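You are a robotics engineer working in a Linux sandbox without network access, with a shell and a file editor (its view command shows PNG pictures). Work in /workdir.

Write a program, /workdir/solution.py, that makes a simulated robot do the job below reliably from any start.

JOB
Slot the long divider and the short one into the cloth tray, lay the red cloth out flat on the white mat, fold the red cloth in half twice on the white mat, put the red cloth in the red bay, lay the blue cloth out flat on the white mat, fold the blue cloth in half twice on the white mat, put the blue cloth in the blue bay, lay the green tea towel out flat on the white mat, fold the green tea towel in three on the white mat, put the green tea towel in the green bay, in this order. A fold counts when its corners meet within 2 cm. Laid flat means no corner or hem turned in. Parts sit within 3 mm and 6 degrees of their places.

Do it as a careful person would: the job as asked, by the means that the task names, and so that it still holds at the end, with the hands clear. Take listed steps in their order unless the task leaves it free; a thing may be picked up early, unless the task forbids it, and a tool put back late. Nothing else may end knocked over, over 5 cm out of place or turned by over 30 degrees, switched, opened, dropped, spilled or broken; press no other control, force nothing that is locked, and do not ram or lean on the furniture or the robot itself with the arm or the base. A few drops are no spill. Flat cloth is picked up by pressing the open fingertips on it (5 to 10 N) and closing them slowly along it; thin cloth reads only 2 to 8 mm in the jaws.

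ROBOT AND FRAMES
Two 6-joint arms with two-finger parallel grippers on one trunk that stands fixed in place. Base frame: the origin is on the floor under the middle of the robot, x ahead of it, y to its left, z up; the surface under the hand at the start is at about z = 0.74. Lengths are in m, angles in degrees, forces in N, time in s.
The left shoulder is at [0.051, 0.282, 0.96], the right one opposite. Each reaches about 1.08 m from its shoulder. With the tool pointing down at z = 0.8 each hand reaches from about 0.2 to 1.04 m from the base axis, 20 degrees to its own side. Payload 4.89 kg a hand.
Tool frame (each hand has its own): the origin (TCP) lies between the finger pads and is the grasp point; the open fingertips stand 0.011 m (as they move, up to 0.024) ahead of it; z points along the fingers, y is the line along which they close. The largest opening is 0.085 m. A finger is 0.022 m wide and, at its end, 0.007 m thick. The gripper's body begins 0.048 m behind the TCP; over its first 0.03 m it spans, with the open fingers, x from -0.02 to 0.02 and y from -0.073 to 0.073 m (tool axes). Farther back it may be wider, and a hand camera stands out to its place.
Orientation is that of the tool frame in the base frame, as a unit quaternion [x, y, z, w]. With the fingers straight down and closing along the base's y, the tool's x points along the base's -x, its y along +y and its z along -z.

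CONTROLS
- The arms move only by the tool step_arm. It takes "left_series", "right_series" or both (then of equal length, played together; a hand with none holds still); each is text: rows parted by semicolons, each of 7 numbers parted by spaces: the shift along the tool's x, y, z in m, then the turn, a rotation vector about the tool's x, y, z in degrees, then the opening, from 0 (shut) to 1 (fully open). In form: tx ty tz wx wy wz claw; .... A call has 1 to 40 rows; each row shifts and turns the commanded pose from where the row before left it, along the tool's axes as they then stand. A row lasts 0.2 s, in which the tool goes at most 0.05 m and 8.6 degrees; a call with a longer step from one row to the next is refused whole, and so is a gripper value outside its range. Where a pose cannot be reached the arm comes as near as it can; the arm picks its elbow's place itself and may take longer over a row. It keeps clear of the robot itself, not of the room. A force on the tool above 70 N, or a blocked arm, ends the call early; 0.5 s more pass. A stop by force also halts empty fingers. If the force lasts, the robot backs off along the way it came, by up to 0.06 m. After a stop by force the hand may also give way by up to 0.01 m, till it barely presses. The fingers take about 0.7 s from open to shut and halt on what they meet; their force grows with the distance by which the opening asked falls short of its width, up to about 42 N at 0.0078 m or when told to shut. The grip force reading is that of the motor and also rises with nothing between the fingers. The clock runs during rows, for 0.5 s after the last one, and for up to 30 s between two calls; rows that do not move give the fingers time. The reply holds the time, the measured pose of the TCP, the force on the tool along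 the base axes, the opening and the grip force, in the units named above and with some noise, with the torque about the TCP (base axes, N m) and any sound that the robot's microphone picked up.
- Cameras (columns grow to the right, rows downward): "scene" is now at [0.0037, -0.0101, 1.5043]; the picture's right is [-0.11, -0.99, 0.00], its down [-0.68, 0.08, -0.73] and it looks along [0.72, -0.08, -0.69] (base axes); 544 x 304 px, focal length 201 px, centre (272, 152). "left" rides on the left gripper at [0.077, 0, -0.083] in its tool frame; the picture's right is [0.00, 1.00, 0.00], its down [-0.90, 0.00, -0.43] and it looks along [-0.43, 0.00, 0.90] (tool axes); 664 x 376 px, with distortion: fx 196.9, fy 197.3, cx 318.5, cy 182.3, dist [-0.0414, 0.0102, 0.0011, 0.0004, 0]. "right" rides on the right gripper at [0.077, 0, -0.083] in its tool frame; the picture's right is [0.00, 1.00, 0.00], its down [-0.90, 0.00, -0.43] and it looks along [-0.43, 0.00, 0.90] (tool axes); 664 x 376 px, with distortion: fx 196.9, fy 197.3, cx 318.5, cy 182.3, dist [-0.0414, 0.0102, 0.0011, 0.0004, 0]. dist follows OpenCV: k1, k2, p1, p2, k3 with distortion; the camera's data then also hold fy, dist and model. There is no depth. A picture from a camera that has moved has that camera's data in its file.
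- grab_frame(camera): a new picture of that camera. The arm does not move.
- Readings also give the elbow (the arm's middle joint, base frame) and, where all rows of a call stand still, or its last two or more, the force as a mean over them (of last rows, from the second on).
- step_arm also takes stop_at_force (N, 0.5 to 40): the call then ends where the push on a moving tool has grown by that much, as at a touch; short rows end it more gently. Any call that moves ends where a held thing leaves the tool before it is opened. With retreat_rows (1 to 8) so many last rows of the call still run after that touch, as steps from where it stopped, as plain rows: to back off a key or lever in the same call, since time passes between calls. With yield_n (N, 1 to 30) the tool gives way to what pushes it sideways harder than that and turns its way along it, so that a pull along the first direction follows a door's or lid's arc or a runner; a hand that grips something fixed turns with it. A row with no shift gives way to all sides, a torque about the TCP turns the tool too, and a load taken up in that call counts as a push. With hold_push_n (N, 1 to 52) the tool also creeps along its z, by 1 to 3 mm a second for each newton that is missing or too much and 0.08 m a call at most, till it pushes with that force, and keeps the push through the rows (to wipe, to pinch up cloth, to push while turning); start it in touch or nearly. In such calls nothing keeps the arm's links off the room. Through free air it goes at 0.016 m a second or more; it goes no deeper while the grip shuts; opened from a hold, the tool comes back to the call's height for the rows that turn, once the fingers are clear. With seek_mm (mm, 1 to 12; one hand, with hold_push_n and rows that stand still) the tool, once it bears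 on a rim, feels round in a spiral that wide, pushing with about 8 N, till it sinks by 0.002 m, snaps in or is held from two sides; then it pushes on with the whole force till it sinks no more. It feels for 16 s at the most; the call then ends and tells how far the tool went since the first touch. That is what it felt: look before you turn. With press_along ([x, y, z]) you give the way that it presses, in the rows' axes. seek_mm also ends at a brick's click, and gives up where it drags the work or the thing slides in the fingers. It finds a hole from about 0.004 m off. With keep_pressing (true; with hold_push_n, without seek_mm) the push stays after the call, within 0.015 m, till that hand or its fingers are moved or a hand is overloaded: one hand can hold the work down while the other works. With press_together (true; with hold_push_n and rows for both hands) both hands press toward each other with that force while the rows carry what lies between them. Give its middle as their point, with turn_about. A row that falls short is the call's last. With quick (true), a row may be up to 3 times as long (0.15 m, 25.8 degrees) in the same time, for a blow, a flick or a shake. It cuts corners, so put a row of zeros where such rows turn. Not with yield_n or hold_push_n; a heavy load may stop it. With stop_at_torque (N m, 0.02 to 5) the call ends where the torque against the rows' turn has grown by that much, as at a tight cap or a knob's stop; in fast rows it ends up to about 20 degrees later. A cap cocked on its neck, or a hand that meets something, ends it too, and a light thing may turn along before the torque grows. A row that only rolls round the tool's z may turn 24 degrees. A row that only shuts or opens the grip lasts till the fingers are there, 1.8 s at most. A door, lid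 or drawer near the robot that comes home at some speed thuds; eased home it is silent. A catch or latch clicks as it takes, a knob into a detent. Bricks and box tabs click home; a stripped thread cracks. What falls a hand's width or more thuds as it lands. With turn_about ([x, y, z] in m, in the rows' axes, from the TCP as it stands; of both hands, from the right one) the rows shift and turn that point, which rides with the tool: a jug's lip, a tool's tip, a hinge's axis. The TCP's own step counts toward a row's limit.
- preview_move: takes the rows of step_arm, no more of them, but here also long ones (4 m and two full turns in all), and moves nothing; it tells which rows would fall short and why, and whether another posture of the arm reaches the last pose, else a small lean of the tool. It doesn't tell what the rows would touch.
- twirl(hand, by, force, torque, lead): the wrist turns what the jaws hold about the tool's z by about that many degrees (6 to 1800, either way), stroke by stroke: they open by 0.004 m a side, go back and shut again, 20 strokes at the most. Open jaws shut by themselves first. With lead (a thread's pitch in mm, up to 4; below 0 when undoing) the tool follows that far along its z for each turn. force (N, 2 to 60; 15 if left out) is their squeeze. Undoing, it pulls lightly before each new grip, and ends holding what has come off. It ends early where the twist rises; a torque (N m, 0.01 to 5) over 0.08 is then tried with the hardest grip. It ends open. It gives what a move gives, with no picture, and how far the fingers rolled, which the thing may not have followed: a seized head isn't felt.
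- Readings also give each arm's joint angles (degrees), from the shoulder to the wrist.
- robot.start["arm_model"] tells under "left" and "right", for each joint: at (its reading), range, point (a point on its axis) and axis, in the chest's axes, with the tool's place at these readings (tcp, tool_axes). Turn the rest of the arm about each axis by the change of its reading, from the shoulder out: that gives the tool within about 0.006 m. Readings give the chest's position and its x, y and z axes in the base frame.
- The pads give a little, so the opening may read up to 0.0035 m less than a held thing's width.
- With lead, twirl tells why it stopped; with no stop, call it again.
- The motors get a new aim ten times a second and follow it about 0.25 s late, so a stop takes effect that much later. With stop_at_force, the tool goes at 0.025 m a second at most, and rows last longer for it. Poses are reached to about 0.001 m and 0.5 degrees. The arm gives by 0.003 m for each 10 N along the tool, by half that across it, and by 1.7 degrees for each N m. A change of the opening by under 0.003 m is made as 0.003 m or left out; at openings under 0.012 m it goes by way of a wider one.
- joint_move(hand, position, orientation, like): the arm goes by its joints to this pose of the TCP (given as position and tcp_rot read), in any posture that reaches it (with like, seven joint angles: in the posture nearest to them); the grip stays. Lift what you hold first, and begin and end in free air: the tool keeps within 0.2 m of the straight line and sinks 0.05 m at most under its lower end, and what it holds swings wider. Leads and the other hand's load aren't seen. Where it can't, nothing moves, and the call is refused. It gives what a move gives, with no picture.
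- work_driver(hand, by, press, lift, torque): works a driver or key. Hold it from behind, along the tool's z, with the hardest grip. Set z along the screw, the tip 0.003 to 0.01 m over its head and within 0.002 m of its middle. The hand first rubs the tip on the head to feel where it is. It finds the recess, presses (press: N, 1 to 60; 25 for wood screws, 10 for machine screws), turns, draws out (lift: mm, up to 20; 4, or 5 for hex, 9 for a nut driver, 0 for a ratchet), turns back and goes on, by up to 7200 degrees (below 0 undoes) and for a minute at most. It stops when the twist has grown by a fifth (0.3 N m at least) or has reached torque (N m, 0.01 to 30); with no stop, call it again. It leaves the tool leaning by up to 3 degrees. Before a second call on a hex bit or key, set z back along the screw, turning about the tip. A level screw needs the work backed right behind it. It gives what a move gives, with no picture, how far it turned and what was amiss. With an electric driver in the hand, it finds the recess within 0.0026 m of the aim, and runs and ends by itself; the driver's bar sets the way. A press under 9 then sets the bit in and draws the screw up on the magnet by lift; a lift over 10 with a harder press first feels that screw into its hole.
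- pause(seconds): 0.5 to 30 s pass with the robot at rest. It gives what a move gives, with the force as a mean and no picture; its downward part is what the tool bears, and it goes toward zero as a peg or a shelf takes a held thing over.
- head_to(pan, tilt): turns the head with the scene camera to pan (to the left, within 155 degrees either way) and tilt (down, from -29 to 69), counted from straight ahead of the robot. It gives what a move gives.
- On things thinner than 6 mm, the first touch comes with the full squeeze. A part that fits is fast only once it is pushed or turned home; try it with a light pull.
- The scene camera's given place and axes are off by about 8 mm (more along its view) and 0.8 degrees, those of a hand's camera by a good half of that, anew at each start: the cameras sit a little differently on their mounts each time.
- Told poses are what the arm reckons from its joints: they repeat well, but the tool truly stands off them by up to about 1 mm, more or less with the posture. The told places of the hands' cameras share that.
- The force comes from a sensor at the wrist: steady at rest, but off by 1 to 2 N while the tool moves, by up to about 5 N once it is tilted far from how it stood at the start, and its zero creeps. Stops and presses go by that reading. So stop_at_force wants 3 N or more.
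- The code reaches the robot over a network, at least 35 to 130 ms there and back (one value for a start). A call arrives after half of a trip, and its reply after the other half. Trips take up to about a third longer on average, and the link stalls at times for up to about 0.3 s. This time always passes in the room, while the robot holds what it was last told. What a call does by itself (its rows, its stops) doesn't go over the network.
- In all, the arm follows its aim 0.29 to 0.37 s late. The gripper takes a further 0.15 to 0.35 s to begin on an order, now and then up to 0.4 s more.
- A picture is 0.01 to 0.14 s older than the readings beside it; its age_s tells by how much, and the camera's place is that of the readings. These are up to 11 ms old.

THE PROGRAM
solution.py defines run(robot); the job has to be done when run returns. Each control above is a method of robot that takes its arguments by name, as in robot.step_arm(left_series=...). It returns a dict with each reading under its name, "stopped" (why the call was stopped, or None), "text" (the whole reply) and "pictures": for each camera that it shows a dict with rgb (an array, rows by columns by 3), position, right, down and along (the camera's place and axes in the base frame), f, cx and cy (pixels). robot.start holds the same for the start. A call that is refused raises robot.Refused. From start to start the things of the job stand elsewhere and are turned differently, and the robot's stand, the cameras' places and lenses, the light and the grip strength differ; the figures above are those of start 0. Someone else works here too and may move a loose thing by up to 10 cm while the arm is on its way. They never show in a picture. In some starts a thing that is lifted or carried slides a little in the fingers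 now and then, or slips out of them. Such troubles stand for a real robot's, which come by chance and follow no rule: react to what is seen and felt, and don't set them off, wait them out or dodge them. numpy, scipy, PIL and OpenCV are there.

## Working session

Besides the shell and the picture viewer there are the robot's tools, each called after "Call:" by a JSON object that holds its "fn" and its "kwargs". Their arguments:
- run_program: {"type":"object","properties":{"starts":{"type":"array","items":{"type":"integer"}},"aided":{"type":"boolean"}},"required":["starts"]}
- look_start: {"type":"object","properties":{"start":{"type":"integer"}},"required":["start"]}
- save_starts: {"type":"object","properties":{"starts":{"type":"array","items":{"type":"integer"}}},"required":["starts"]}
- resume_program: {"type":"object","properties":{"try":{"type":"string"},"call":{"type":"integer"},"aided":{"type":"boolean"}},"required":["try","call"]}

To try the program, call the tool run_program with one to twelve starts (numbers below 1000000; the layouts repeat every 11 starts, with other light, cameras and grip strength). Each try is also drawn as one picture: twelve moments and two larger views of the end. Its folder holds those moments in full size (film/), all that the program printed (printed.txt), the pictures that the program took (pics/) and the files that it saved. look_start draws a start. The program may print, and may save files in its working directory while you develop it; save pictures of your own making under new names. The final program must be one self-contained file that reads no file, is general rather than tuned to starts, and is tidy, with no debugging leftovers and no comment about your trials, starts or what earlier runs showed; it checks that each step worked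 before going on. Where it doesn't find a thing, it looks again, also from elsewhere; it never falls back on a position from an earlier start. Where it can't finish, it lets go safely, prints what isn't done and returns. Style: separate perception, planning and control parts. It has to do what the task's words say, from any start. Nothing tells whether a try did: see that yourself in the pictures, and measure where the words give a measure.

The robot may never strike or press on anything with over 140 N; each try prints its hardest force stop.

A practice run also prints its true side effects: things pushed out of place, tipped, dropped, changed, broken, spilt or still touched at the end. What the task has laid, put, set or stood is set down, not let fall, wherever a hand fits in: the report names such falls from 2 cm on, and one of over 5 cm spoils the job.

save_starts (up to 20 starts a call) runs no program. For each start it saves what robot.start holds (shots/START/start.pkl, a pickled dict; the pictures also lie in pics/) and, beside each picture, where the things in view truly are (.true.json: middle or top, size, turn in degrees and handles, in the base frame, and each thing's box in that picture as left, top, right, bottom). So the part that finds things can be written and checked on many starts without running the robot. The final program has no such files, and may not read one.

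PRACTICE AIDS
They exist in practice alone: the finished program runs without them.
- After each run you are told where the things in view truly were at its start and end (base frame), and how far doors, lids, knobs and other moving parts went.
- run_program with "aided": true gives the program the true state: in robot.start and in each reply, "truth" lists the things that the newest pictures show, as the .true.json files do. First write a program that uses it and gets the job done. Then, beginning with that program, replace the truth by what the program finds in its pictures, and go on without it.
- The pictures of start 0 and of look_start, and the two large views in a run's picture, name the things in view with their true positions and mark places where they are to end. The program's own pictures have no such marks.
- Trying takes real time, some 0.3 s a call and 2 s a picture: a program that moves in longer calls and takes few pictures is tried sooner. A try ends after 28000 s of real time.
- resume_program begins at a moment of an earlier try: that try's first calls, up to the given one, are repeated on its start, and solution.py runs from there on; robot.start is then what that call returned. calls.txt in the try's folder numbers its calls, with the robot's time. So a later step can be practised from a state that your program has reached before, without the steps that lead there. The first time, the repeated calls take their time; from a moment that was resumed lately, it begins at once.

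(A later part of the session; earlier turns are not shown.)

Call:
{"fn": "run_program", "kwargs": {"starts": [132,134,135,136,137,139,140,141,142,145,147,152], "aided": true}}

```text
start 132: the program ran to its end; ended at 1761 s after 749 calls; force stops 0; side effects: none; picture: runs/052_start132/film.png
truly, at the start (base frame, m): long divider middle [1.071, 0.129, 0.765], turned 50.0 degrees; short divider middle [0.936, 0.209, 0.771], turned -85.0 degrees; red cloth middle [0.74, 0.204, 0.755], its own corners [[0.727, 0.285, 0.741], [0.707, 0.188, 0.753], [0.7, 0.096, 0.743], [0.718, 0.15, 0.743]], 27% lying open; white mat top [0.74, -0.08, 0.742], turned -90.0 degrees; red bay top [0.692, -0.37, 0.744], turned -90.0 degrees; blue cloth middle [0.834, 0.211, 0.757], its own corners [[0.847, 0.188, 0.741], [0.799, 0.135, 0.75], [0.886, 0.243, 0.766], [0.883, 0.247, 0.741]], 18% lying open; blue bay top [0.692, -0.53, 0.744], turned -90.0 degrees; green tea towel middle [0.708, 0.374, 0.757], its own corners [[0.766, 0.448, 0.751], [0.744, 0.371, 0.741], [0.687, 0.29, 0.745], [0.659, 0.414, 0.741]], 21% lying open; green bay top [0.851, -0.45, 0.744], turned -90.0 degrees; cloth tray middle [0.77, -0.45, 0.757], turned -90.0 degrees; red tape gun middle [0.764, 0.554, 0.769], turned 10.0 degrees
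truly, at the end (base frame, m): long divider middle [0.774, -0.452, 0.769], turned -90.0 degrees; short divider middle [0.692, -0.451, 0.769], turned 0.0 degrees; red cloth middle [0.692, -0.365, 0.749], its own corners [[0.642, -0.306, 0.754], [0.634, -0.312, 0.751], [0.631, -0.305, 0.751], [0.628, -0.309, 0.747]], 26% lying open; white mat top [0.74, -0.08, 0.742], turned -90.0 degrees; red bay top [0.693, -0.371, 0.744], turned -90.0 degrees; blue cloth middle [0.693, -0.528, 0.749], its own corners [[0.624, -0.486, 0.746], [0.625, -0.479, 0.75], [0.628, -0.475, 0.749], [0.64, -0.473, 0.756]], 26% lying open; blue bay top [0.692, -0.531, 0.744], turned -90.0 degrees; green tea towel middle [0.857, -0.451, 0.75], its own corners [[0.821, -0.581, 0.768], [0.797, -0.341, 0.751], [0.902, -0.326, 0.757], [0.905, -0.567, 0.768]], 34% lying open; green bay top [0.852, -0.451, 0.744], turned -90.0 degrees; cloth tray middle [0.77, -0.451, 0.757], turned -90.0 degrees; red tape gun middle [0.764, 0.554, 0.769], turned 10.0 degrees
truly, parts that move: brown carton right wall turns from 90 (shut) to 0 (open) degrees: 2 at the start, 2 to 2 on the way, 2 at the end; brown carton right bottom flap turns from 90 (shut) to 0 (open) degrees: -0 at the start, -0 to -0 on the way, -0 at the end; brown carton back wall turns from 90 (shut) to 0 (open) degrees: 178 at the start, 178 to 178 on the way, 178 at the end; brown carton right top flap turns from 90 (shut) to 0 (open) degrees: -0 at the start, -0 to -0 on the way, -0 at the end; brown carton back bottom flap turns from 90 (shut) to 0 (open) degrees: 0 at the start, 0 to 0 on the way, 0 at the end; brown carton back top flap turns from 90 (shut) to 0 (open) degrees: 0 at the start, 0 to 0 on the way, 0 at the end

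start 134: the program ran to its end; ended at 1854 s after 810 calls; force stops 0; side effects: none; picture: runs/052_start134/film.png
truly, at the start (base frame, m): long divider middle [1.031, 0.042, 0.771], turned -63.0 degrees; short divider middle [0.992, 0.022, 0.771], turned -63.0 degrees; red cloth middle [0.696, 0.089, 0.758], its own corners [[0.679, 0.156, 0.741], [0.662, 0.058, 0.741], [0.71, -0.012, 0.743], [0.782, 0.037, 0.743]], 29% lying open; white mat top [0.74, -0.18, 0.742], turned -90.0 degrees; red bay top [0.692, -0.47, 0.744], turned -90.0 degrees; blue cloth middle [0.811, 0.104, 0.759], its own corners [[0.837, 0.093, 0.741], [0.747, 0.033, 0.741], [0.911, 0.165, 0.741], [0.812, 0.191, 0.741]], 33% lying open; blue bay top [0.692, -0.63, 0.744], turned -90.0 degrees; green tea towel middle [0.708, 0.274, 0.757], its own corners [[0.766, 0.348, 0.751], [0.744, 0.271, 0.741], [0.687, 0.19, 0.745], [0.659, 0.314, 0.741]], 21% lying open; green bay top [0.851, -0.55, 0.744], turned -90.0 degrees; cloth tray middle [0.77, -0.55, 0.757], turned -90.0 degrees; red tape gun middle [0.764, 0.454, 0.769], turned 10.0 degrees
truly, at the end (base frame, m): long divider middle [0.774, -0.55, 0.769], turned -90.0 degrees; short divider middle [0.692, -0.55, 0.769], turned -180.0 degrees; red cloth middle [0.693, -0.467, 0.749], its own corners [[0.634, -0.414, 0.756], [0.642, -0.409, 0.755], [0.628, -0.412, 0.745], [0.629, -0.418, 0.756]], 27% lying open; white mat top [0.74, -0.18, 0.742], turned -90.0 degrees; red bay top [0.693, -0.47, 0.744], turned -90.0 degrees; blue cloth middle [0.693, -0.626, 0.749], its own corners [[0.631, -0.569, 0.751], [0.634, -0.567, 0.752], [0.63, -0.577, 0.751], [0.649, -0.567, 0.761]], 25% lying open; blue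 bay top [0.693, -0.63, 0.744], turned -90.0 degrees; green tea towel middle [0.853, -0.547, 0.748], its own corners [[0.799, -0.673, 0.751], [0.8, -0.428, 0.751], [0.906, -0.423, 0.752], [0.899, -0.667, 0.754]], 35% lying open; green bay top [0.852, -0.55, 0.744], turned -90.0 degrees; red tape gun middle [0.764, 0.454, 0.769], turned 10.0 degrees; brown carton right bottom flap middle [0.648, 0.65, 0.746], turned to -0.0 degrees (shut 90.0, open 0.0); cloth tray middle [0.77, -0.55, 0.757], turned -90.0 degrees; brown carton back bottom flap middle [0.644, 0.68, 0.753], turned to 0.0 degrees (shut 90.0, open 0.0)
truly, parts that move: brown carton right bottom flap turns from 90 (shut) to 0 (open) degrees: -0 at the start, -0 to -0 on the way, -0 at the end; brown carton back bottom flap turns from 90 (shut) to 0 (open) degrees: 0 at the start, 0 to 0 on the way, 0 at the end; brown carton right wall turns from 90 (shut) to 0 (open) degrees: 2 at the start, 2 to 2 on the way, 2 at the end; brown carton back wall turns from 90 (shut) to 0 (open) degrees: 178 at the start, 178 to 178 on the way, 178 at the end; brown carton right top flap turns from 90 (shut) to 0 (open) degrees: -0 at the start, -0 to -0 on the way, -0 at the end; brown carton back top flap turns from 90 (shut) to 0 (open) degrees: 0 at the start, 0 to 0 on the way, 0 at the end

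start 135: the program ran to its end; ended at 1396 s after 588 calls; force stops 0; side effects: none; picture: runs/052_start135/film.png
truly, at the start (base frame, m): long divider middle [1.009, 0.194, 0.771], turned -65.0 degrees; short divider middle [0.969, 0.175, 0.771], turned -65.0 degrees; red cloth middle [0.712, 0.169, 0.758], its own corners [[0.68, 0.255, 0.741], [0.686, 0.144, 0.749], [0.688, 0.086, 0.743], [0.794, 0.113, 0.741]], 29% lying open; white mat top [0.74, -0.08, 0.742], turned -90.0 degrees; red bay top [0.692, -0.37, 0.744], turned -90.0 degrees; blue cloth middle [0.818, 0.21, 0.755], its own corners [[0.849, 0.194, 0.741], [0.799, 0.12, 0.764], [0.832, 0.149, 0.747], [0.861, 0.31, 0.741]], 31% lying open; blue bay top [0.692, -0.53, 0.744], turned -90.0 degrees; green tea towel middle [0.708, 0.374, 0.757], its own corners [[0.766, 0.448, 0.751], [0.744, 0.371, 0.741], [0.687, 0.29, 0.745], [0.659, 0.414, 0.741]], 21% lying open; green bay top [0.851, -0.45, 0.744], turned -90.0 degrees; cloth tray middle [0.77, -0.45, 0.757], turned -90.0 degrees; red tape gun middle [0.764, 0.554, 0.769], turned 10.0 degrees
truly, at the end (base frame, m): long divider middle [0.774, -0.451, 0.769], turned 90.0 degrees; short divider middle [0.692, -0.45, 0.769], turned 180.0 degrees; red cloth middle [0.694, -0.365, 0.749], its own corners [[0.644, -0.312, 0.771], [0.631, -0.307, 0.753], [0.635, -0.309, 0.76], [0.655, -0.337, 0.747]], 27% lying open; white mat top [0.74, -0.08, 0.742], turned -90.0 degrees; red bay top [0.693, -0.37, 0.744], turned -90.0 degrees; blue cloth middle [0.692, -0.524, 0.748], its own corners [[0.641, -0.463, 0.752], [0.633, -0.47, 0.752], [0.628, -0.469, 0.751], [0.628, -0.469, 0.745]], 27% lying open; blue bay top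 [0.693, -0.53, 0.744], turned -90.0 degrees; green tea towel middle [0.855, -0.454, 0.748], its own corners [[0.792, -0.342, 0.764], [0.822, -0.576, 0.75], [0.899, -0.579, 0.747], [0.898, -0.332, 0.747]], 35% lying open; green bay top [0.852, -0.45, 0.744], turned -90.0 degrees; cloth tray middle [0.77, -0.45, 0.757], turned -90.0 degrees; red tape gun middle [0.764, 0.554, 0.769], turned 10.0 degrees
truly, parts that move: brown carton right wall turns from 90 (shut) to 0 (open) degrees: 2 at the start, 2 to 2 on the way, 2 at the end; brown carton right bottom flap turns from 90 (shut) to 0 (open) degrees: -0 at the start, -0 to -0 on the way, -0 at the end; brown carton right top flap turns from 90 (shut) to 0 (open) degrees: -0 at the start, -0 to -0 on the way, -0 at the end; brown carton back wall turns from 90 (shut) to 0 (open) degrees: 178 at the start, 178 to 178 on the way, 178 at the end; brown carton back bottom flap turns from 90 (shut) to 0 (open) degrees: 0 at the start, 0 to 0 on the way, 0 at the end; brown carton back top flap turns from 90 (shut) to 0 (open) degrees: 0 at the start, 0 to 0 on the way, 0 at the end

start 136: the program ran to its end; ended at 1457 s after 637 calls; force stops 0; side effects: none; picture: runs/052_start136/film.png
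truly, at the start (base frame, m): long divider middle [0.964, 0.29, 0.765], turned -94.0 degrees; short divider middle [1.058, 0.19, 0.771], turned -108.0 degrees; red cloth middle [0.724, 0.211, 0.756], its own corners [[0.654, 0.31, 0.741], [0.669, 0.197, 0.744], [0.707, 0.13, 0.743], [0.776, 0.168, 0.741]], 29% lying open; white mat top [0.74, -0.03, 0.742], turned -90.0 degrees; red bay top [0.692, -0.32, 0.744], turned -90.0 degrees; blue cloth middle [0.834, 0.261, 0.757], its own corners [[0.847, 0.238, 0.741], [0.8, 0.185, 0.749], [0.885, 0.293, 0.766], [0.883, 0.297, 0.741]], 18% lying open; blue bay top [0.692, -0.48, 0.744], turned -90.0 degrees; green tea towel middle [0.668, 0.404, 0.755], its own corners [[0.723, 0.518, 0.741], [0.706, 0.408, 0.741], [0.713, 0.331, 0.745], [0.593, 0.381, 0.741]], 30% lying open; green bay top [0.851, -0.4, 0.744], turned -90.0 degrees; cloth tray middle [0.77, -0.4, 0.757], turned -90.0 degrees
truly, at the end (base frame, m): long divider middle [0.774, -0.399, 0.769], turned 90.0 degrees; short divider middle [0.692, -0.398, 0.769], turned 0.0 degrees; red cloth middle [0.693, -0.318, 0.75], its own corners [[0.631, -0.266, 0.759], [0.643, -0.258, 0.752], [0.641, -0.262, 0.766], [0.638, -0.27, 0.764]], 26% lying open; white mat top [0.74, -0.03, 0.742], turned -90.0 degrees; red bay top [0.693, -0.319, 0.744], turned -90.0 degrees; blue cloth middle [0.694, -0.475, 0.749], its own corners [[0.635, -0.421, 0.75], [0.634, -0.419, 0.748], [0.633, -0.413, 0.748], [0.645, -0.415, 0.758]], 27% lying open; blue bay top [0.692, -0.479, 0.744], turned -90.0 degrees; green tea towel middle [0.85, -0.399, 0.749], its own corners [[0.899, -0.277, 0.75], [0.886, -0.511, 0.753], [0.811, -0.53, 0.755], [0.798, -0.289, 0.763]], 37%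 lying open; green bay top [0.851, -0.399, 0.744], turned -90.0 degrees; cloth tray middle [0.77, -0.399, 0.757], turned -90.0 degrees
truly, parts that move: brown carton right bottom flap turns from 90 (shut) to 0 (open) degrees: -0 at the start, -0 to -0 on the way, -0 at the end; brown carton right wall turns from 90 (shut) to 0 (open) degrees: 2 at the start, 2 to 2 on the way, 2 at the end; brown carton back bottom flap turns from 90 (shut) to 0 (open) degrees: 0 at the start, 0 to 0 on the way, 0 at the end; brown carton back wall turns from 90 (shut) to 0 (open) degrees: 178 at the start, 178 to 178 on the way, 178 at the end; brown carton right top flap turns from 90 (shut) to 0 (open) degrees: -0 at the start, -0 to -0 on the way, -0 at the end; brown carton back top flap turns from 90 (shut) to 0 (open) degrees: 0 at the start, 0 to 0 on the way, 0 at the end

start 137: the program ran to its end; ended at 1289 s after 558 calls; force stops 0; side effects: none; picture: runs/052_start137/film.png
truly, at the start (base frame, m): long divider middle [0.984, 0.158, 0.771], turned -92.0 degrees; short divider middle [0.94, 0.16, 0.771], turned -92.0 degrees; red cloth middle [0.719, 0.172, 0.759], its own corners [[0.639, 0.229, 0.741], [0.685, 0.151, 0.741], [0.685, 0.099, 0.743], [0.734, 0.131, 0.786]], 20% lying open; white mat top [0.74, -0.08, 0.742], turned -90.0 degrees; red bay top [0.692, -0.37, 0.744], turned -90.0 degrees; blue cloth middle [0.825, 0.197, 0.759], its own corners [[0.859, 0.17, 0.741], [0.796, 0.126, 0.741], [0.876, 0.153, 0.771], [0.856, 0.305, 0.741]], 31% lying open; blue bay top [0.692, -0.53, 0.744], turned -90.0 degrees; green tea towel middle [0.745, 0.355, 0.757], its own corners [[0.807, 0.461, 0.741], [0.788, 0.353, 0.741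], [0.783, 0.287, 0.743], [0.66, 0.357, 0.741]], 28% lying open; green bay top [0.851, -0.45, 0.744], turned -90.0 degrees; red tape gun middle [0.764, 0.554, 0.769], turned 10.0 degrees
truly, at the end (base frame, m): long divider middle [0.773, -0.45, 0.769], turned 90.0 degrees; short divider middle [0.693, -0.45, 0.769], turned 0.0 degrees; red cloth middle [0.693, -0.365, 0.749], its own corners [[0.629, -0.308, 0.755], [0.625, -0.319, 0.745], [0.64, -0.311, 0.756], [0.628, -0.319, 0.748]], 27% lying open; white mat top [0.74, -0.08, 0.742], turned -90.0 degrees; red bay top [0.692, -0.37, 0.744], turned -90.0 degrees; blue cloth middle [0.69, -0.525, 0.748], its own corners [[0.637, -0.466, 0.755], [0.63, -0.472, 0.751], [0.63, -0.465, 0.746], [0.634, -0.461, 0.746]], 27% lying open; blue bay top [0.692, -0.53, 0.744], turned -90.0 degrees; green tea towel middle [0.857, -0.451, 0.749], its own corners [[0.888, -0.575, 0.759], [0.907, -0.332, 0.753], [0.803, -0.334, 0.759], [0.822, -0.577, 0.75]], 35% lying open; green bay top [0.851, -0.45, 0.744], turned -90.0 degrees; cloth tray middle [0.77, -0.45, 0.757], turned -90.0 degrees; red tape gun middle [0.764, 0.554, 0.769], turned 10.0 degrees

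start 139: the program ran to its end; ended at 1576 s after 701 calls; force stops 0; side effects: none; picture: runs/052_start139/film.png
truly, at the start (base frame, m): long divider middle [1.073, 0.195, 0.765], turned 78.0 degrees; short divider middle [0.93, 0.202, 0.771], turned -92.0 degrees; red cloth middle [0.732, 0.199, 0.759], its own corners [[0.698, 0.301, 0.741], [0.682, 0.187, 0.745], [0.708, 0.09, 0.743], [0.753, 0.208, 0.795]], 26% lying open; white mat top [0.74, -0.08, 0.742], turned -90.0 degrees; red bay top [0.692, -0.37, 0.744], turned -90.0 degrees; blue cloth middle [0.834, 0.211, 0.757], its own corners [[0.847, 0.188, 0.741], [0.799, 0.135, 0.75], [0.885, 0.243, 0.766], [0.883, 0.247, 0.741]], 18% lying open; blue bay top [0.692, -0.53, 0.744], turned -90.0 degrees; green tea towel middle [0.708, 0.374, 0.757], its own corners [[0.766, 0.448, 0.751], [0.744, 0.371, 0.741], [0.686, 0.29, 0.748], [0.659, 0.414, 0.741]], 21% lying open; green bay top [0.851, -0.45, 0.744], turned -90.0 degrees; red tape gun middle [0.764, 0.554, 0.769], turned 10.0 degrees; cloth tray middle [0.77, -0.45, 0.757], turned -90.0 degrees
truly, at the end (base frame, m): long divider middle [0.774, -0.451, 0.769], turned -90.0 degrees; short divider middle [0.692, -0.451, 0.769], turned 180.0 degrees; red cloth middle [0.698, -0.363, 0.749], its own corners [[0.638, -0.334, 0.749], [0.643, -0.308, 0.758], [0.632, -0.312, 0.745], [0.633, -0.313, 0.749]], 26% lying open; white mat top [0.74, -0.08, 0.742], turned -90.0 degrees; red bay top [0.693, -0.37, 0.744], turned -90.0 degrees; blue cloth middle [0.693, -0.525, 0.749], its own corners [[0.635, -0.469, 0.755], [0.641, -0.466, 0.755], [0.629, -0.468, 0.747], [0.628, -0.474, 0.75]], 26% lying open; blue bay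 top [0.693, -0.53, 0.744], turned -90.0 degrees; green tea towel middle [0.857, -0.452, 0.748], its own corners [[0.81, -0.582, 0.753], [0.795, -0.338, 0.759], [0.9, -0.324, 0.75], [0.911, -0.568, 0.757]], 34% lying open; green bay top [0.852, -0.45, 0.744], turned -90.0 degrees; cloth tray middle [0.77, -0.45, 0.757], turned -90.0 degrees; red tape gun middle [0.764, 0.554, 0.769], turned 10.0 degrees
truly, parts that move: brown carton right wall turns from 90 (shut) to 0 (open) degrees: 2 at the start, 2 to 2 on the way, 2 at the end; brown carton right bottom flap turns from 90 (shut) to 0 (open) degrees: -0 at the start, -0 to -0 on the way, -0 at the end; brown carton back wall turns from 90 (shut) to 0 (open) degrees: 178 at the start, 178 to 178 on the way, 178 at the end; brown carton right top flap turns from 90 (shut) to 0 (open) degrees: -0 at the start, -0 to -0 on the way, -0 at the end; brown carton back bottom flap turns from 90 (shut) to 0 (open) degrees: 0 at the start, 0 to 0 on the way, 0 at the end; brown carton back top flap turns from 90 (shut) to 0 (open) degrees: 0 at the start, 0 to 0 on the way, 0 at the end

start 140: the program ran to its end; ended at 1718 s after 734 calls; force stops 0; side effects: none; picture: runs/052_start140/film.png
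truly, at the start (base frame, m): long divider middle [1.109, 0.263, 0.765], turned -86.0 degrees; short divider middle [0.933, 0.28, 0.771], turned -90.0 degrees; red cloth middle [0.724, 0.215, 0.757], its own corners [[0.718, 0.293, 0.741], [0.666, 0.246, 0.746], [0.695, 0.102, 0.743], [0.747, 0.192, 0.786]], 32% lying open; white mat top [0.74, -0.03, 0.742], turned -90.0 degrees; red bay top [0.692, -0.32, 0.744], turned -90.0 degrees; blue cloth middle [0.834, 0.261, 0.757], its own corners [[0.847, 0.238, 0.741], [0.799, 0.185, 0.75], [0.886, 0.293, 0.766], [0.883, 0.297, 0.741]], 18% lying open; blue bay top [0.692, -0.48, 0.744], turned -90.0 degrees; green tea towel middle [0.651, 0.398, 0.754], its own corners [[0.726, 0.495, 0.741], [0.696, 0.396, 0.741], [0.686, 0.339, 0.741], [0.591, 0.402, 0.741]], 31% lying open; green bay top [0.851, -0.4, 0.744], turned -90.0 degrees; cloth tray middle [0.77, -0.4, 0.757], turned -90.0 degrees; red tape gun middle [0.764, 0.604, 0.769], turned 10.0 degrees; divider stand middle [0.955, 0.28, 0.751], turned -90.0 degrees
truly, at the end (base frame, m): long divider middle [0.774, -0.4, 0.769], turned 90.0 degrees; short divider middle [0.692, -0.4, 0.769], turned -180.0 degrees; red cloth middle [0.694, -0.317, 0.749], its own corners [[0.636, -0.261, 0.756], [0.63, -0.267, 0.752], [0.634, -0.26, 0.745], [0.641, -0.26, 0.756]], 26% lying open; white mat top [0.74, -0.03, 0.742], turned -90.0 degrees; red bay top [0.693, -0.32, 0.744], turned -90.0 degrees; blue cloth middle [0.689, -0.477, 0.749], its own corners [[0.639, -0.444, 0.757], [0.641, -0.424, 0.757], [0.629, -0.416, 0.745], [0.629, -0.419, 0.754]], 27% lying open; blue bay top [0.693, -0.48, 0.744], turned -90.0 degrees; green tea towel middle [0.858, -0.399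, 0.747], its own corners [[0.915, -0.515, 0.756], [0.9, -0.277, 0.757], [0.792, -0.288, 0.755], [0.83, -0.529, 0.745]], 36% lying open; green bay top [0.852, -0.4, 0.744], turned -90.0 degrees; cloth tray middle [0.77, -0.4, 0.757], turned -90.0 degrees
truly, parts that move: brown carton right bottom flap turns from 90 (shut) to 0 (open) degrees: -0 at the start, -0 to -0 on the way, -0 at the end; brown carton right wall turns from 90 (shut) to 0 (open) degrees: 2 at the start, 2 to 2 on the way, 2 at the end; brown carton back bottom flap turns from 90 (shut) to 0 (open) degrees: 0 at the start, 0 to 0 on the way, 0 at the end; brown carton back wall turns from 90 (shut) to 0 (open) degrees: 178 at the start, 178 to 178 on the way, 178 at the end; brown carton right top flap turns from 90 (shut) to 0 (open) degrees: -0 at the start, -0 to -0 on the way, -0 at the end

start 141: the program ran to its end; ended at 2172 s after 852 calls; force stops 1, the hardest at 70 N; side effects: none; picture: runs/052_start141/film.png
truly, at the start (base frame, m): long divider middle [0.978, -0.108, 0.771], turned -81.0 degrees; short divider middle [0.935, -0.114, 0.771], turned -81.0 degrees; red cloth middle [0.714, -0.136, 0.758], its own corners [[0.706, -0.046, 0.741], [0.668, -0.136, 0.743], [0.642, -0.228, 0.745], [0.762, -0.203, 0.755]], 32% lying open; white mat top [0.74, -0.38, 0.742], turned -90.0 degrees; red bay top [0.692, -0.67, 0.744], turned -90.0 degrees; blue cloth middle [0.808, -0.114, 0.756], its own corners [[0.84, -0.118, 0.742], [0.772, -0.189, 0.741], [0.868, -0.154, 0.746], [0.822, 0.001, 0.741]], 29% lying open; blue bay top [0.692, -0.83, 0.744], turned -90.0 degrees; green tea towel middle [0.708, 0.074, 0.757], its own corners [[0.766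, 0.148, 0.751], [0.744, 0.071, 0.741], [0.687, -0.01, 0.745], [0.659, 0.114, 0.741]], 21% lying open; green bay top [0.851, -0.75, 0.744], turned -90.0 degrees; red tape gun middle [0.764, 0.254, 0.769], turned 10.0 degrees
truly, at the end (base frame, m): long divider middle [0.767, -0.747, 0.769], turned -89.0 degrees; short divider middle [0.686, -0.748, 0.769], turned 1.0 degrees; red cloth middle [0.695, -0.657, 0.749], its own corners [[0.635, -0.6, 0.748], [0.636, -0.607, 0.759], [0.632, -0.608, 0.757], [0.631, -0.602, 0.747]], 26% lying open; white mat top [0.74, -0.38, 0.742], turned -90.0 degrees; red bay top [0.685, -0.668, 0.744], turned -89.0 degrees; blue cloth middle [0.686, -0.822, 0.749], its own corners [[0.631, -0.762, 0.753], [0.625, -0.766, 0.745], [0.623, -0.766, 0.746], [0.625, -0.775, 0.754]], 27% lying open; blue bay top [0.687, -0.828, 0.744], turned -89.0 degrees; green tea towel middle [0.772, -0.36, 0.746], its own corners [[0.688, -0.553, 0.748], [0.608, -0.352, 0.756], [0.857, -0.177, 0.752], [0.926, -0.36, 0.741]], 87% lying open; green bay top [0.845, -0.746, 0.744], turned -89.0 degrees; cloth tray middle [0.764, -0.747, 0.757], turned -89.0 degrees; divider stand middle [0.957, -0.111, 0.751], turned -81.0 degrees
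truly, parts that move: brown carton right bottom flap turns from 90 (shut) to 0 (open) degrees: -0 at the start, -0 to -0 on the way, -0 at the end; brown carton back bottom flap turns from 90 (shut) to 0 (open) degrees: 0 at the start, 0 to 0 on the way, 0 at the end; brown carton right wall turns from 90 (shut) to 0 (open) degrees: 2 at the start, 2 to 2 on the way, 2 at the end; brown carton back wall turns from 90 (shut) to 0 (open) degrees: 178 at the start, 178 to 178 on the way, 178 at the end; brown carton front bottom flap turns from 90 (shut) to 0 (open) degrees: 0 at the start, 0 to 0 on the way, 0 at the end; brown carton left bottom flap turns from 90 (shut) to 0 (open) degrees: 0 at the start, 0 to 0 on the way, 0 at the end; brown carton back top flap turns from 90 (shut) to 0 (open) degrees: 0 at the start, 0 to 0 on the way, 0 at the end; brown carton right top flap turns from 90 (shut) to 0 (open) degrees: -0 at the start, -0 to -0 on the way, -0 at the end

start 142: the program ran to its end; ended at 1773 s after 779 calls; force stops 0; side effects: none; picture: runs/052_start142/film.png
truly, at the start (base frame, m): long divider middle [1.098, 0.28, 0.765], turned -104.0 degrees; short divider middle [0.93, 0.21, 0.771], turned -93.0 degrees; red cloth middle [0.737, 0.203, 0.758], its own corners [[0.707, 0.264, 0.741], [0.702, 0.155, 0.751], [0.731, 0.088, 0.743], [0.716, 0.186, 0.781]], 25% lying open; white mat top [0.74, -0.08, 0.742], turned -90.0 degrees; red bay top [0.692, -0.37, 0.744], turned -90.0 degrees; blue cloth middle [0.834, 0.211, 0.757], its own corners [[0.847, 0.188, 0.741], [0.799, 0.135, 0.75], [0.886, 0.243, 0.766], [0.883, 0.247, 0.741]], 18% lying open; blue bay top [0.692, -0.53, 0.744], turned -90.0 degrees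; green tea towel middle [0.708, 0.374, 0.757], its own corners [[0.766, 0.448, 0.751], [0.744, 0.371, 0.741], [0.687, 0.29, 0.745], [0.659, 0.414, 0.741]], 21% lying open; green bay top [0.851, -0.45, 0.744], turned -90.0 degrees; red tape gun middle [0.764, 0.554, 0.769], turned 10.0 degrees
truly, at the end (base frame, m): long divider middle [0.775, -0.449, 0.769], turned -90.0 degrees; short divider middle [0.695, -0.449, 0.769], turned 0.0 degrees; red cloth middle [0.694, -0.364, 0.75], its own corners [[0.649, -0.308, 0.762], [0.637, -0.316, 0.752], [0.628, -0.311, 0.751], [0.628, -0.308, 0.751]], 26% lying open; white mat top [0.74, -0.08, 0.742], turned -90.0 degrees; red bay top [0.693, -0.369, 0.744], turned -90.0 degrees; blue cloth middle [0.693, -0.523, 0.748], its own corners [[0.638, -0.467, 0.762], [0.63, -0.473, 0.755], [0.628, -0.472, 0.751], [0.628, -0.469, 0.747]], 26% lying open; blue bay top [0.693, -0.529, 0.744], turned -90.0 degrees; green tea towel middle [0.853, -0.448, 0.748], its own corners [[0.805, -0.573, 0.757], [0.798, -0.336, 0.758], [0.901, -0.323, 0.75], [0.902, -0.567, 0.752]], 36% lying open; green bay top [0.852, -0.45, 0.744], turned -90.0 degrees; cloth tray middle [0.771, -0.449, 0.757], turned -90.0 degrees; red tape gun middle [0.764, 0.554, 0.769], turned 10.0 degrees
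truly, parts that move: brown carton right wall turns from 90 (shut) to 0 (open) degrees: 2 at the start, 2 to 2 on the way, 2 at the end; brown carton right bottom flap turns from 90 (shut) to 0 (open) degrees: -0 at the start, -0 to -0 on the way, -0 at the end; brown carton back wall turns from 90 (shut) to 0 (open) degrees: 178 at the start, 178 to 178 on the way, 178 at the end; brown carton right top flap turns from 90 (shut) to 0 (open) degrees: -0 at the start, -0 to -0 on the way, -0 at the end; brown carton back bottom flap turns from 90 (shut) to 0 (open) degrees: 0 at the start, 0 to 0 on the way, 0 at the end; brown carton back top flap turns from 90 (shut) to 0 (open) degrees: 0 at the start, 0 to 0 on the way, 0 at the end

start 145: the program ran to its end; ended at 2283 s after 979 calls; force stops 0; side effects: none; picture: runs/052_start145/film.png
truly, at the start (base frame, m): long divider middle [1.031, 0.042, 0.771], turned -63.0 degrees; short divider middle [0.992, 0.022, 0.771], turned -63.0 degrees; red cloth middle [0.696, 0.089, 0.758], its own corners [[0.679, 0.156, 0.741], [0.662, 0.058, 0.741], [0.71, -0.012, 0.743], [0.782, 0.037, 0.743]], 29% lying open; white mat top [0.74, -0.18, 0.742], turned -90.0 degrees; red bay top [0.692, -0.47, 0.744], turned -90.0 degrees; blue cloth middle [0.811, 0.104, 0.759], its own corners [[0.837, 0.093, 0.741], [0.747, 0.033, 0.741], [0.911, 0.165, 0.741], [0.812, 0.191, 0.741]], 33% lying open; blue bay top [0.692, -0.63, 0.744], turned -90.0 degrees; green tea towel middle [0.708, 0.274, 0.757], its own corners [[0.766, 0.348, 0.751], [0.744, 0.271, 0.741], [0.687, 0.19, 0.745], [0.659, 0.314, 0.741]], 21% lying open; green bay top [0.851, -0.55, 0.744], turned -90.0 degrees; cloth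 tray middle [0.77, -0.55, 0.757], turned -90.0 degrees; red tape gun middle [0.764, 0.454, 0.769], turned 10.0 degrees; divider stand middle [1.011, 0.032, 0.751], turned -63.0 degrees
truly, at the end (base frame, m): long divider middle [0.774, -0.549, 0.769], turned -90.0 degrees; short divider middle [0.692, -0.55, 0.769], turned -180.0 degrees; red cloth middle [0.695, -0.467, 0.75], its own corners [[0.636, -0.413, 0.752], [0.632, -0.416, 0.752], [0.634, -0.407, 0.748], [0.646, -0.408, 0.75]], 26% lying open; white mat top [0.74, -0.18, 0.742], turned -90.0 degrees; red bay top [0.693, -0.47, 0.744], turned -90.0 degrees; blue cloth middle [0.693, -0.624, 0.749], its own corners [[0.631, -0.566, 0.745], [0.641, -0.573, 0.763], [0.63, -0.574, 0.755], [0.631, -0.566, 0.752]], 27% lying open; blue bay top [0.693, -0.63, 0.744], turned -90.0 degrees; green tea towel middle [0.667, -0.207, 0.751], its own corners [[0.816, -0.215, 0.759], [0.665, -0.285, 0.75], [0.6, -0.076, 0.745], [0.73, -0.107, 0.743]], 50% lying open; green bay top [0.852, -0.55, 0.744], turned -90.0 degrees; cloth tray middle [0.77, -0.55, 0.757], turned -90.0 degrees; divider stand middle [1.011, 0.032, 0.751], turned -63.0 degrees
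truly, parts that move: brown carton right bottom flap turns from 90 (shut) to 0 (open) degrees: -0 at the start, -0 to -0 on the way, -0 at the end; brown carton back bottom flap turns from 90 (shut) to 0 (open) degrees: 0 at the start, 0 to 0 on the way, 0 at the end; brown carton right wall turns from 90 (shut) to 0 (open) degrees: 2 at the start, 2 to 2 on the way, 2 at the end; brown carton right top flap turns from 90 (shut) to 0 (open) degrees: -0 at the start, -0 to -0 on the way, -0 at the end; brown carton back wall turns from 90 (shut) to 0 (open) degrees: 178 at the start, 178 to 178 on the way, 178 at the end; brown carton back top flap turns from 90 (shut) to 0 (open) degrees: 0 at the start, 0 to 0 on the way, 0 at the end

start 147: the program ran to its end; ended at 356 s after 191 calls; force stops 0; side effects: none; picture: runs/052_start147/film.png
truly, at the start (base frame, m): long divider middle [0.964, 0.29, 0.765], turned -94.0 degrees; short divider middle [1.058, 0.19, 0.771], turned -108.0 degrees; red cloth middle [0.724, 0.211, 0.756], its own corners [[0.654, 0.31, 0.741], [0.669, 0.197, 0.744], [0.707, 0.13, 0.743], [0.776, 0.168, 0.741]], 29% lying open; white mat top [0.74, -0.03, 0.742], turned -90.0 degrees; red bay top [0.692, -0.32, 0.744], turned -90.0 degrees; blue cloth middle [0.834, 0.261, 0.757], its own corners [[0.847, 0.238, 0.741], [0.8, 0.185, 0.749], [0.885, 0.293, 0.766], [0.883, 0.297, 0.741]], 18% lying open; blue bay top [0.692, -0.48, 0.744], turned -90.0 degrees; green tea towel middle [0.668, 0.404, 0.755], its own corners [[0.723, 0.518, 0.741], [0.706, 0.408, 0.741], [0.713, 0.331, 0.745], [0.593, 0.381, 0.741]], 30% lying open; green bay top [0.851, -0.4, 0.744], turned -90.0 degrees; red tape gun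 middle [0.764, 0.604, 0.769], turned 10.0 degrees; cloth tray middle [0.77, -0.4, 0.757], turned -90.0 degrees
truly, at the end (base frame, m): long divider middle [0.757, -0.028, 0.748], turned -168.0 degrees; short divider middle [1.058, 0.19, 0.771], turned -108.0 degrees; red cloth middle [0.724, 0.211, 0.756], its own corners [[0.654, 0.31, 0.741], [0.669, 0.197, 0.744], [0.707, 0.13, 0.743], [0.776, 0.168, 0.741]], 29% lying open; white mat top [0.74, -0.03, 0.742], turned -90.0 degrees; red bay top [0.692, -0.32, 0.744], turned -90.0 degrees; blue cloth middle [0.834, 0.261, 0.757], its own corners [[0.847, 0.238, 0.741], [0.8, 0.185, 0.749], [0.885, 0.293, 0.766], [0.883, 0.297, 0.741]], 18% lying open; blue bay top [0.692, -0.48, 0.744], turned -90.0 degrees; green tea towel middle [0.668, 0.404, 0.755], its own corners [[0.723, 0.518, 0.741], [0.706, 0.408, 0.741], [0.713, 0.331, 0.745], [0.593, 0.381, 0.741]], 30% lying open; green bay top [0.851, -0.4, 0.744], turned -90.0 degrees; cloth tray middle [0.77, -0.4, 0.757], turned -90.0 degrees
Stopped because the long divider is not to be seen in the hand. Not done: slot in the long divider; slot in the short divider; lay out, fold and stow the red cloth; lay out, fold and stow the blue cloth; lay out, fold and stow the green tea towel.

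start 152: the program ran to its end; ended at 2422 s after 1035 calls; force stops 0; side effects: none; picture: runs/052_start152/film.png
truly, at the start (base frame, m): long divider middle [0.978, -0.108, 0.771], turned -81.0 degrees; short divider middle [0.935, -0.114, 0.771], turned -81.0 degrees; red cloth middle [0.714, -0.136, 0.758], its own corners [[0.706, -0.046, 0.741], [0.668, -0.136, 0.743], [0.642, -0.228, 0.745], [0.762, -0.203, 0.755]], 32% lying open; white mat top [0.74, -0.38, 0.742], turned -90.0 degrees; red bay top [0.692, -0.67, 0.744], turned -90.0 degrees; blue cloth middle [0.808, -0.114, 0.756], its own corners [[0.84, -0.118, 0.742], [0.772, -0.189, 0.741], [0.868, -0.154, 0.746], [0.822, 0.001, 0.741]], 29% lying open; blue bay top [0.692, -0.83, 0.744], turned -90.0 degrees; green tea towel middle [0.708, 0.074, 0.757], its own corners [[0.766, 0.148, 0.751], [0.744, 0.071, 0.741], [0.687, -0.01, 0.745], [0.659, 0.114, 0.741]], 21% lying open; green bay top [0.851, -0.75, 0.744], turned -90.0 degrees; red tape gun middle [0.764, 0.254, 0.769], turned 10.0 degrees; divider stand middle [0.957, -0.111, 0.751], turned -81.0 degrees
truly, at the end (base frame, m): long divider middle [0.775, -0.752, 0.769], turned -90.0 degrees; short divider middle [0.692, -0.753, 0.769], turned 180.0 degrees; red cloth middle [0.688, -0.671, 0.749], its own corners [[0.62, -0.62, 0.746], [0.624, -0.625, 0.745], [0.636, -0.611, 0.754], [0.625, -0.617, 0.75]], 26% lying open; white mat top [0.74, -0.38, 0.742], turned -90.0 degrees; red bay top [0.693, -0.672, 0.744], turned -90.0 degrees; blue cloth middle [0.692, -0.827, 0.749], its own corners [[0.629, -0.773, 0.757], [0.636, -0.771, 0.754], [0.632, -0.771, 0.754], [0.628, -0.778, 0.752]], 27%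 lying open; blue bay top [0.693, -0.832, 0.744], turned -90.0 degrees; green tea towel middle [0.722, -0.377, 0.746], its own corners [[0.823, -0.549, 0.755], [0.628, -0.53, 0.749], [0.655, -0.199, 0.743], [0.836, -0.21, 0.754]], 81% lying open; green bay top [0.852, -0.752, 0.744], turned -90.0 degrees; cloth tray middle [0.77, -0.752, 0.757], turned -90.0 degrees; divider stand middle [0.96, -0.11, 0.751], turned -82.0 degrees
truly, parts that move: brown carton right bottom flap turns from 90 (shut) to 0 (open) degrees: -0 at the start, -0 to -0 on the way, -0 at the end; brown carton back bottom flap turns from 90 (shut) to 0 (open) degrees: 0 at the start, 0 to 0 on the way, 0 at the end; brown carton right wall turns from 90 (shut) to 0 (open) degrees: 2 at the start, 2 to 2 on the way, 2 at the end; brown carton back wall turns from 90 (shut) to 0 (open) degrees: 178 at the start, 178 to 178 on the way, 178 at the end; brown carton front bottom flap turns from 90 (shut) to 0 (open) degrees: 0 at the start, 0 to 0 on the way, 0 at the end; brown carton left bottom flap turns from 90 (shut) to 0 (open) degrees: 0 at the start, 0 to 0 on the way, 0 at the end; brown carton back top flap turns from 90 (shut) to 0 (open) degrees: 0 at the start, 0 to 0 on the way, 0 at the end; brown carton right top flap turns from 90 (shut) to 0 (open) degrees: -0 at the start, -0 to -0 on the way, -0 at the end
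```

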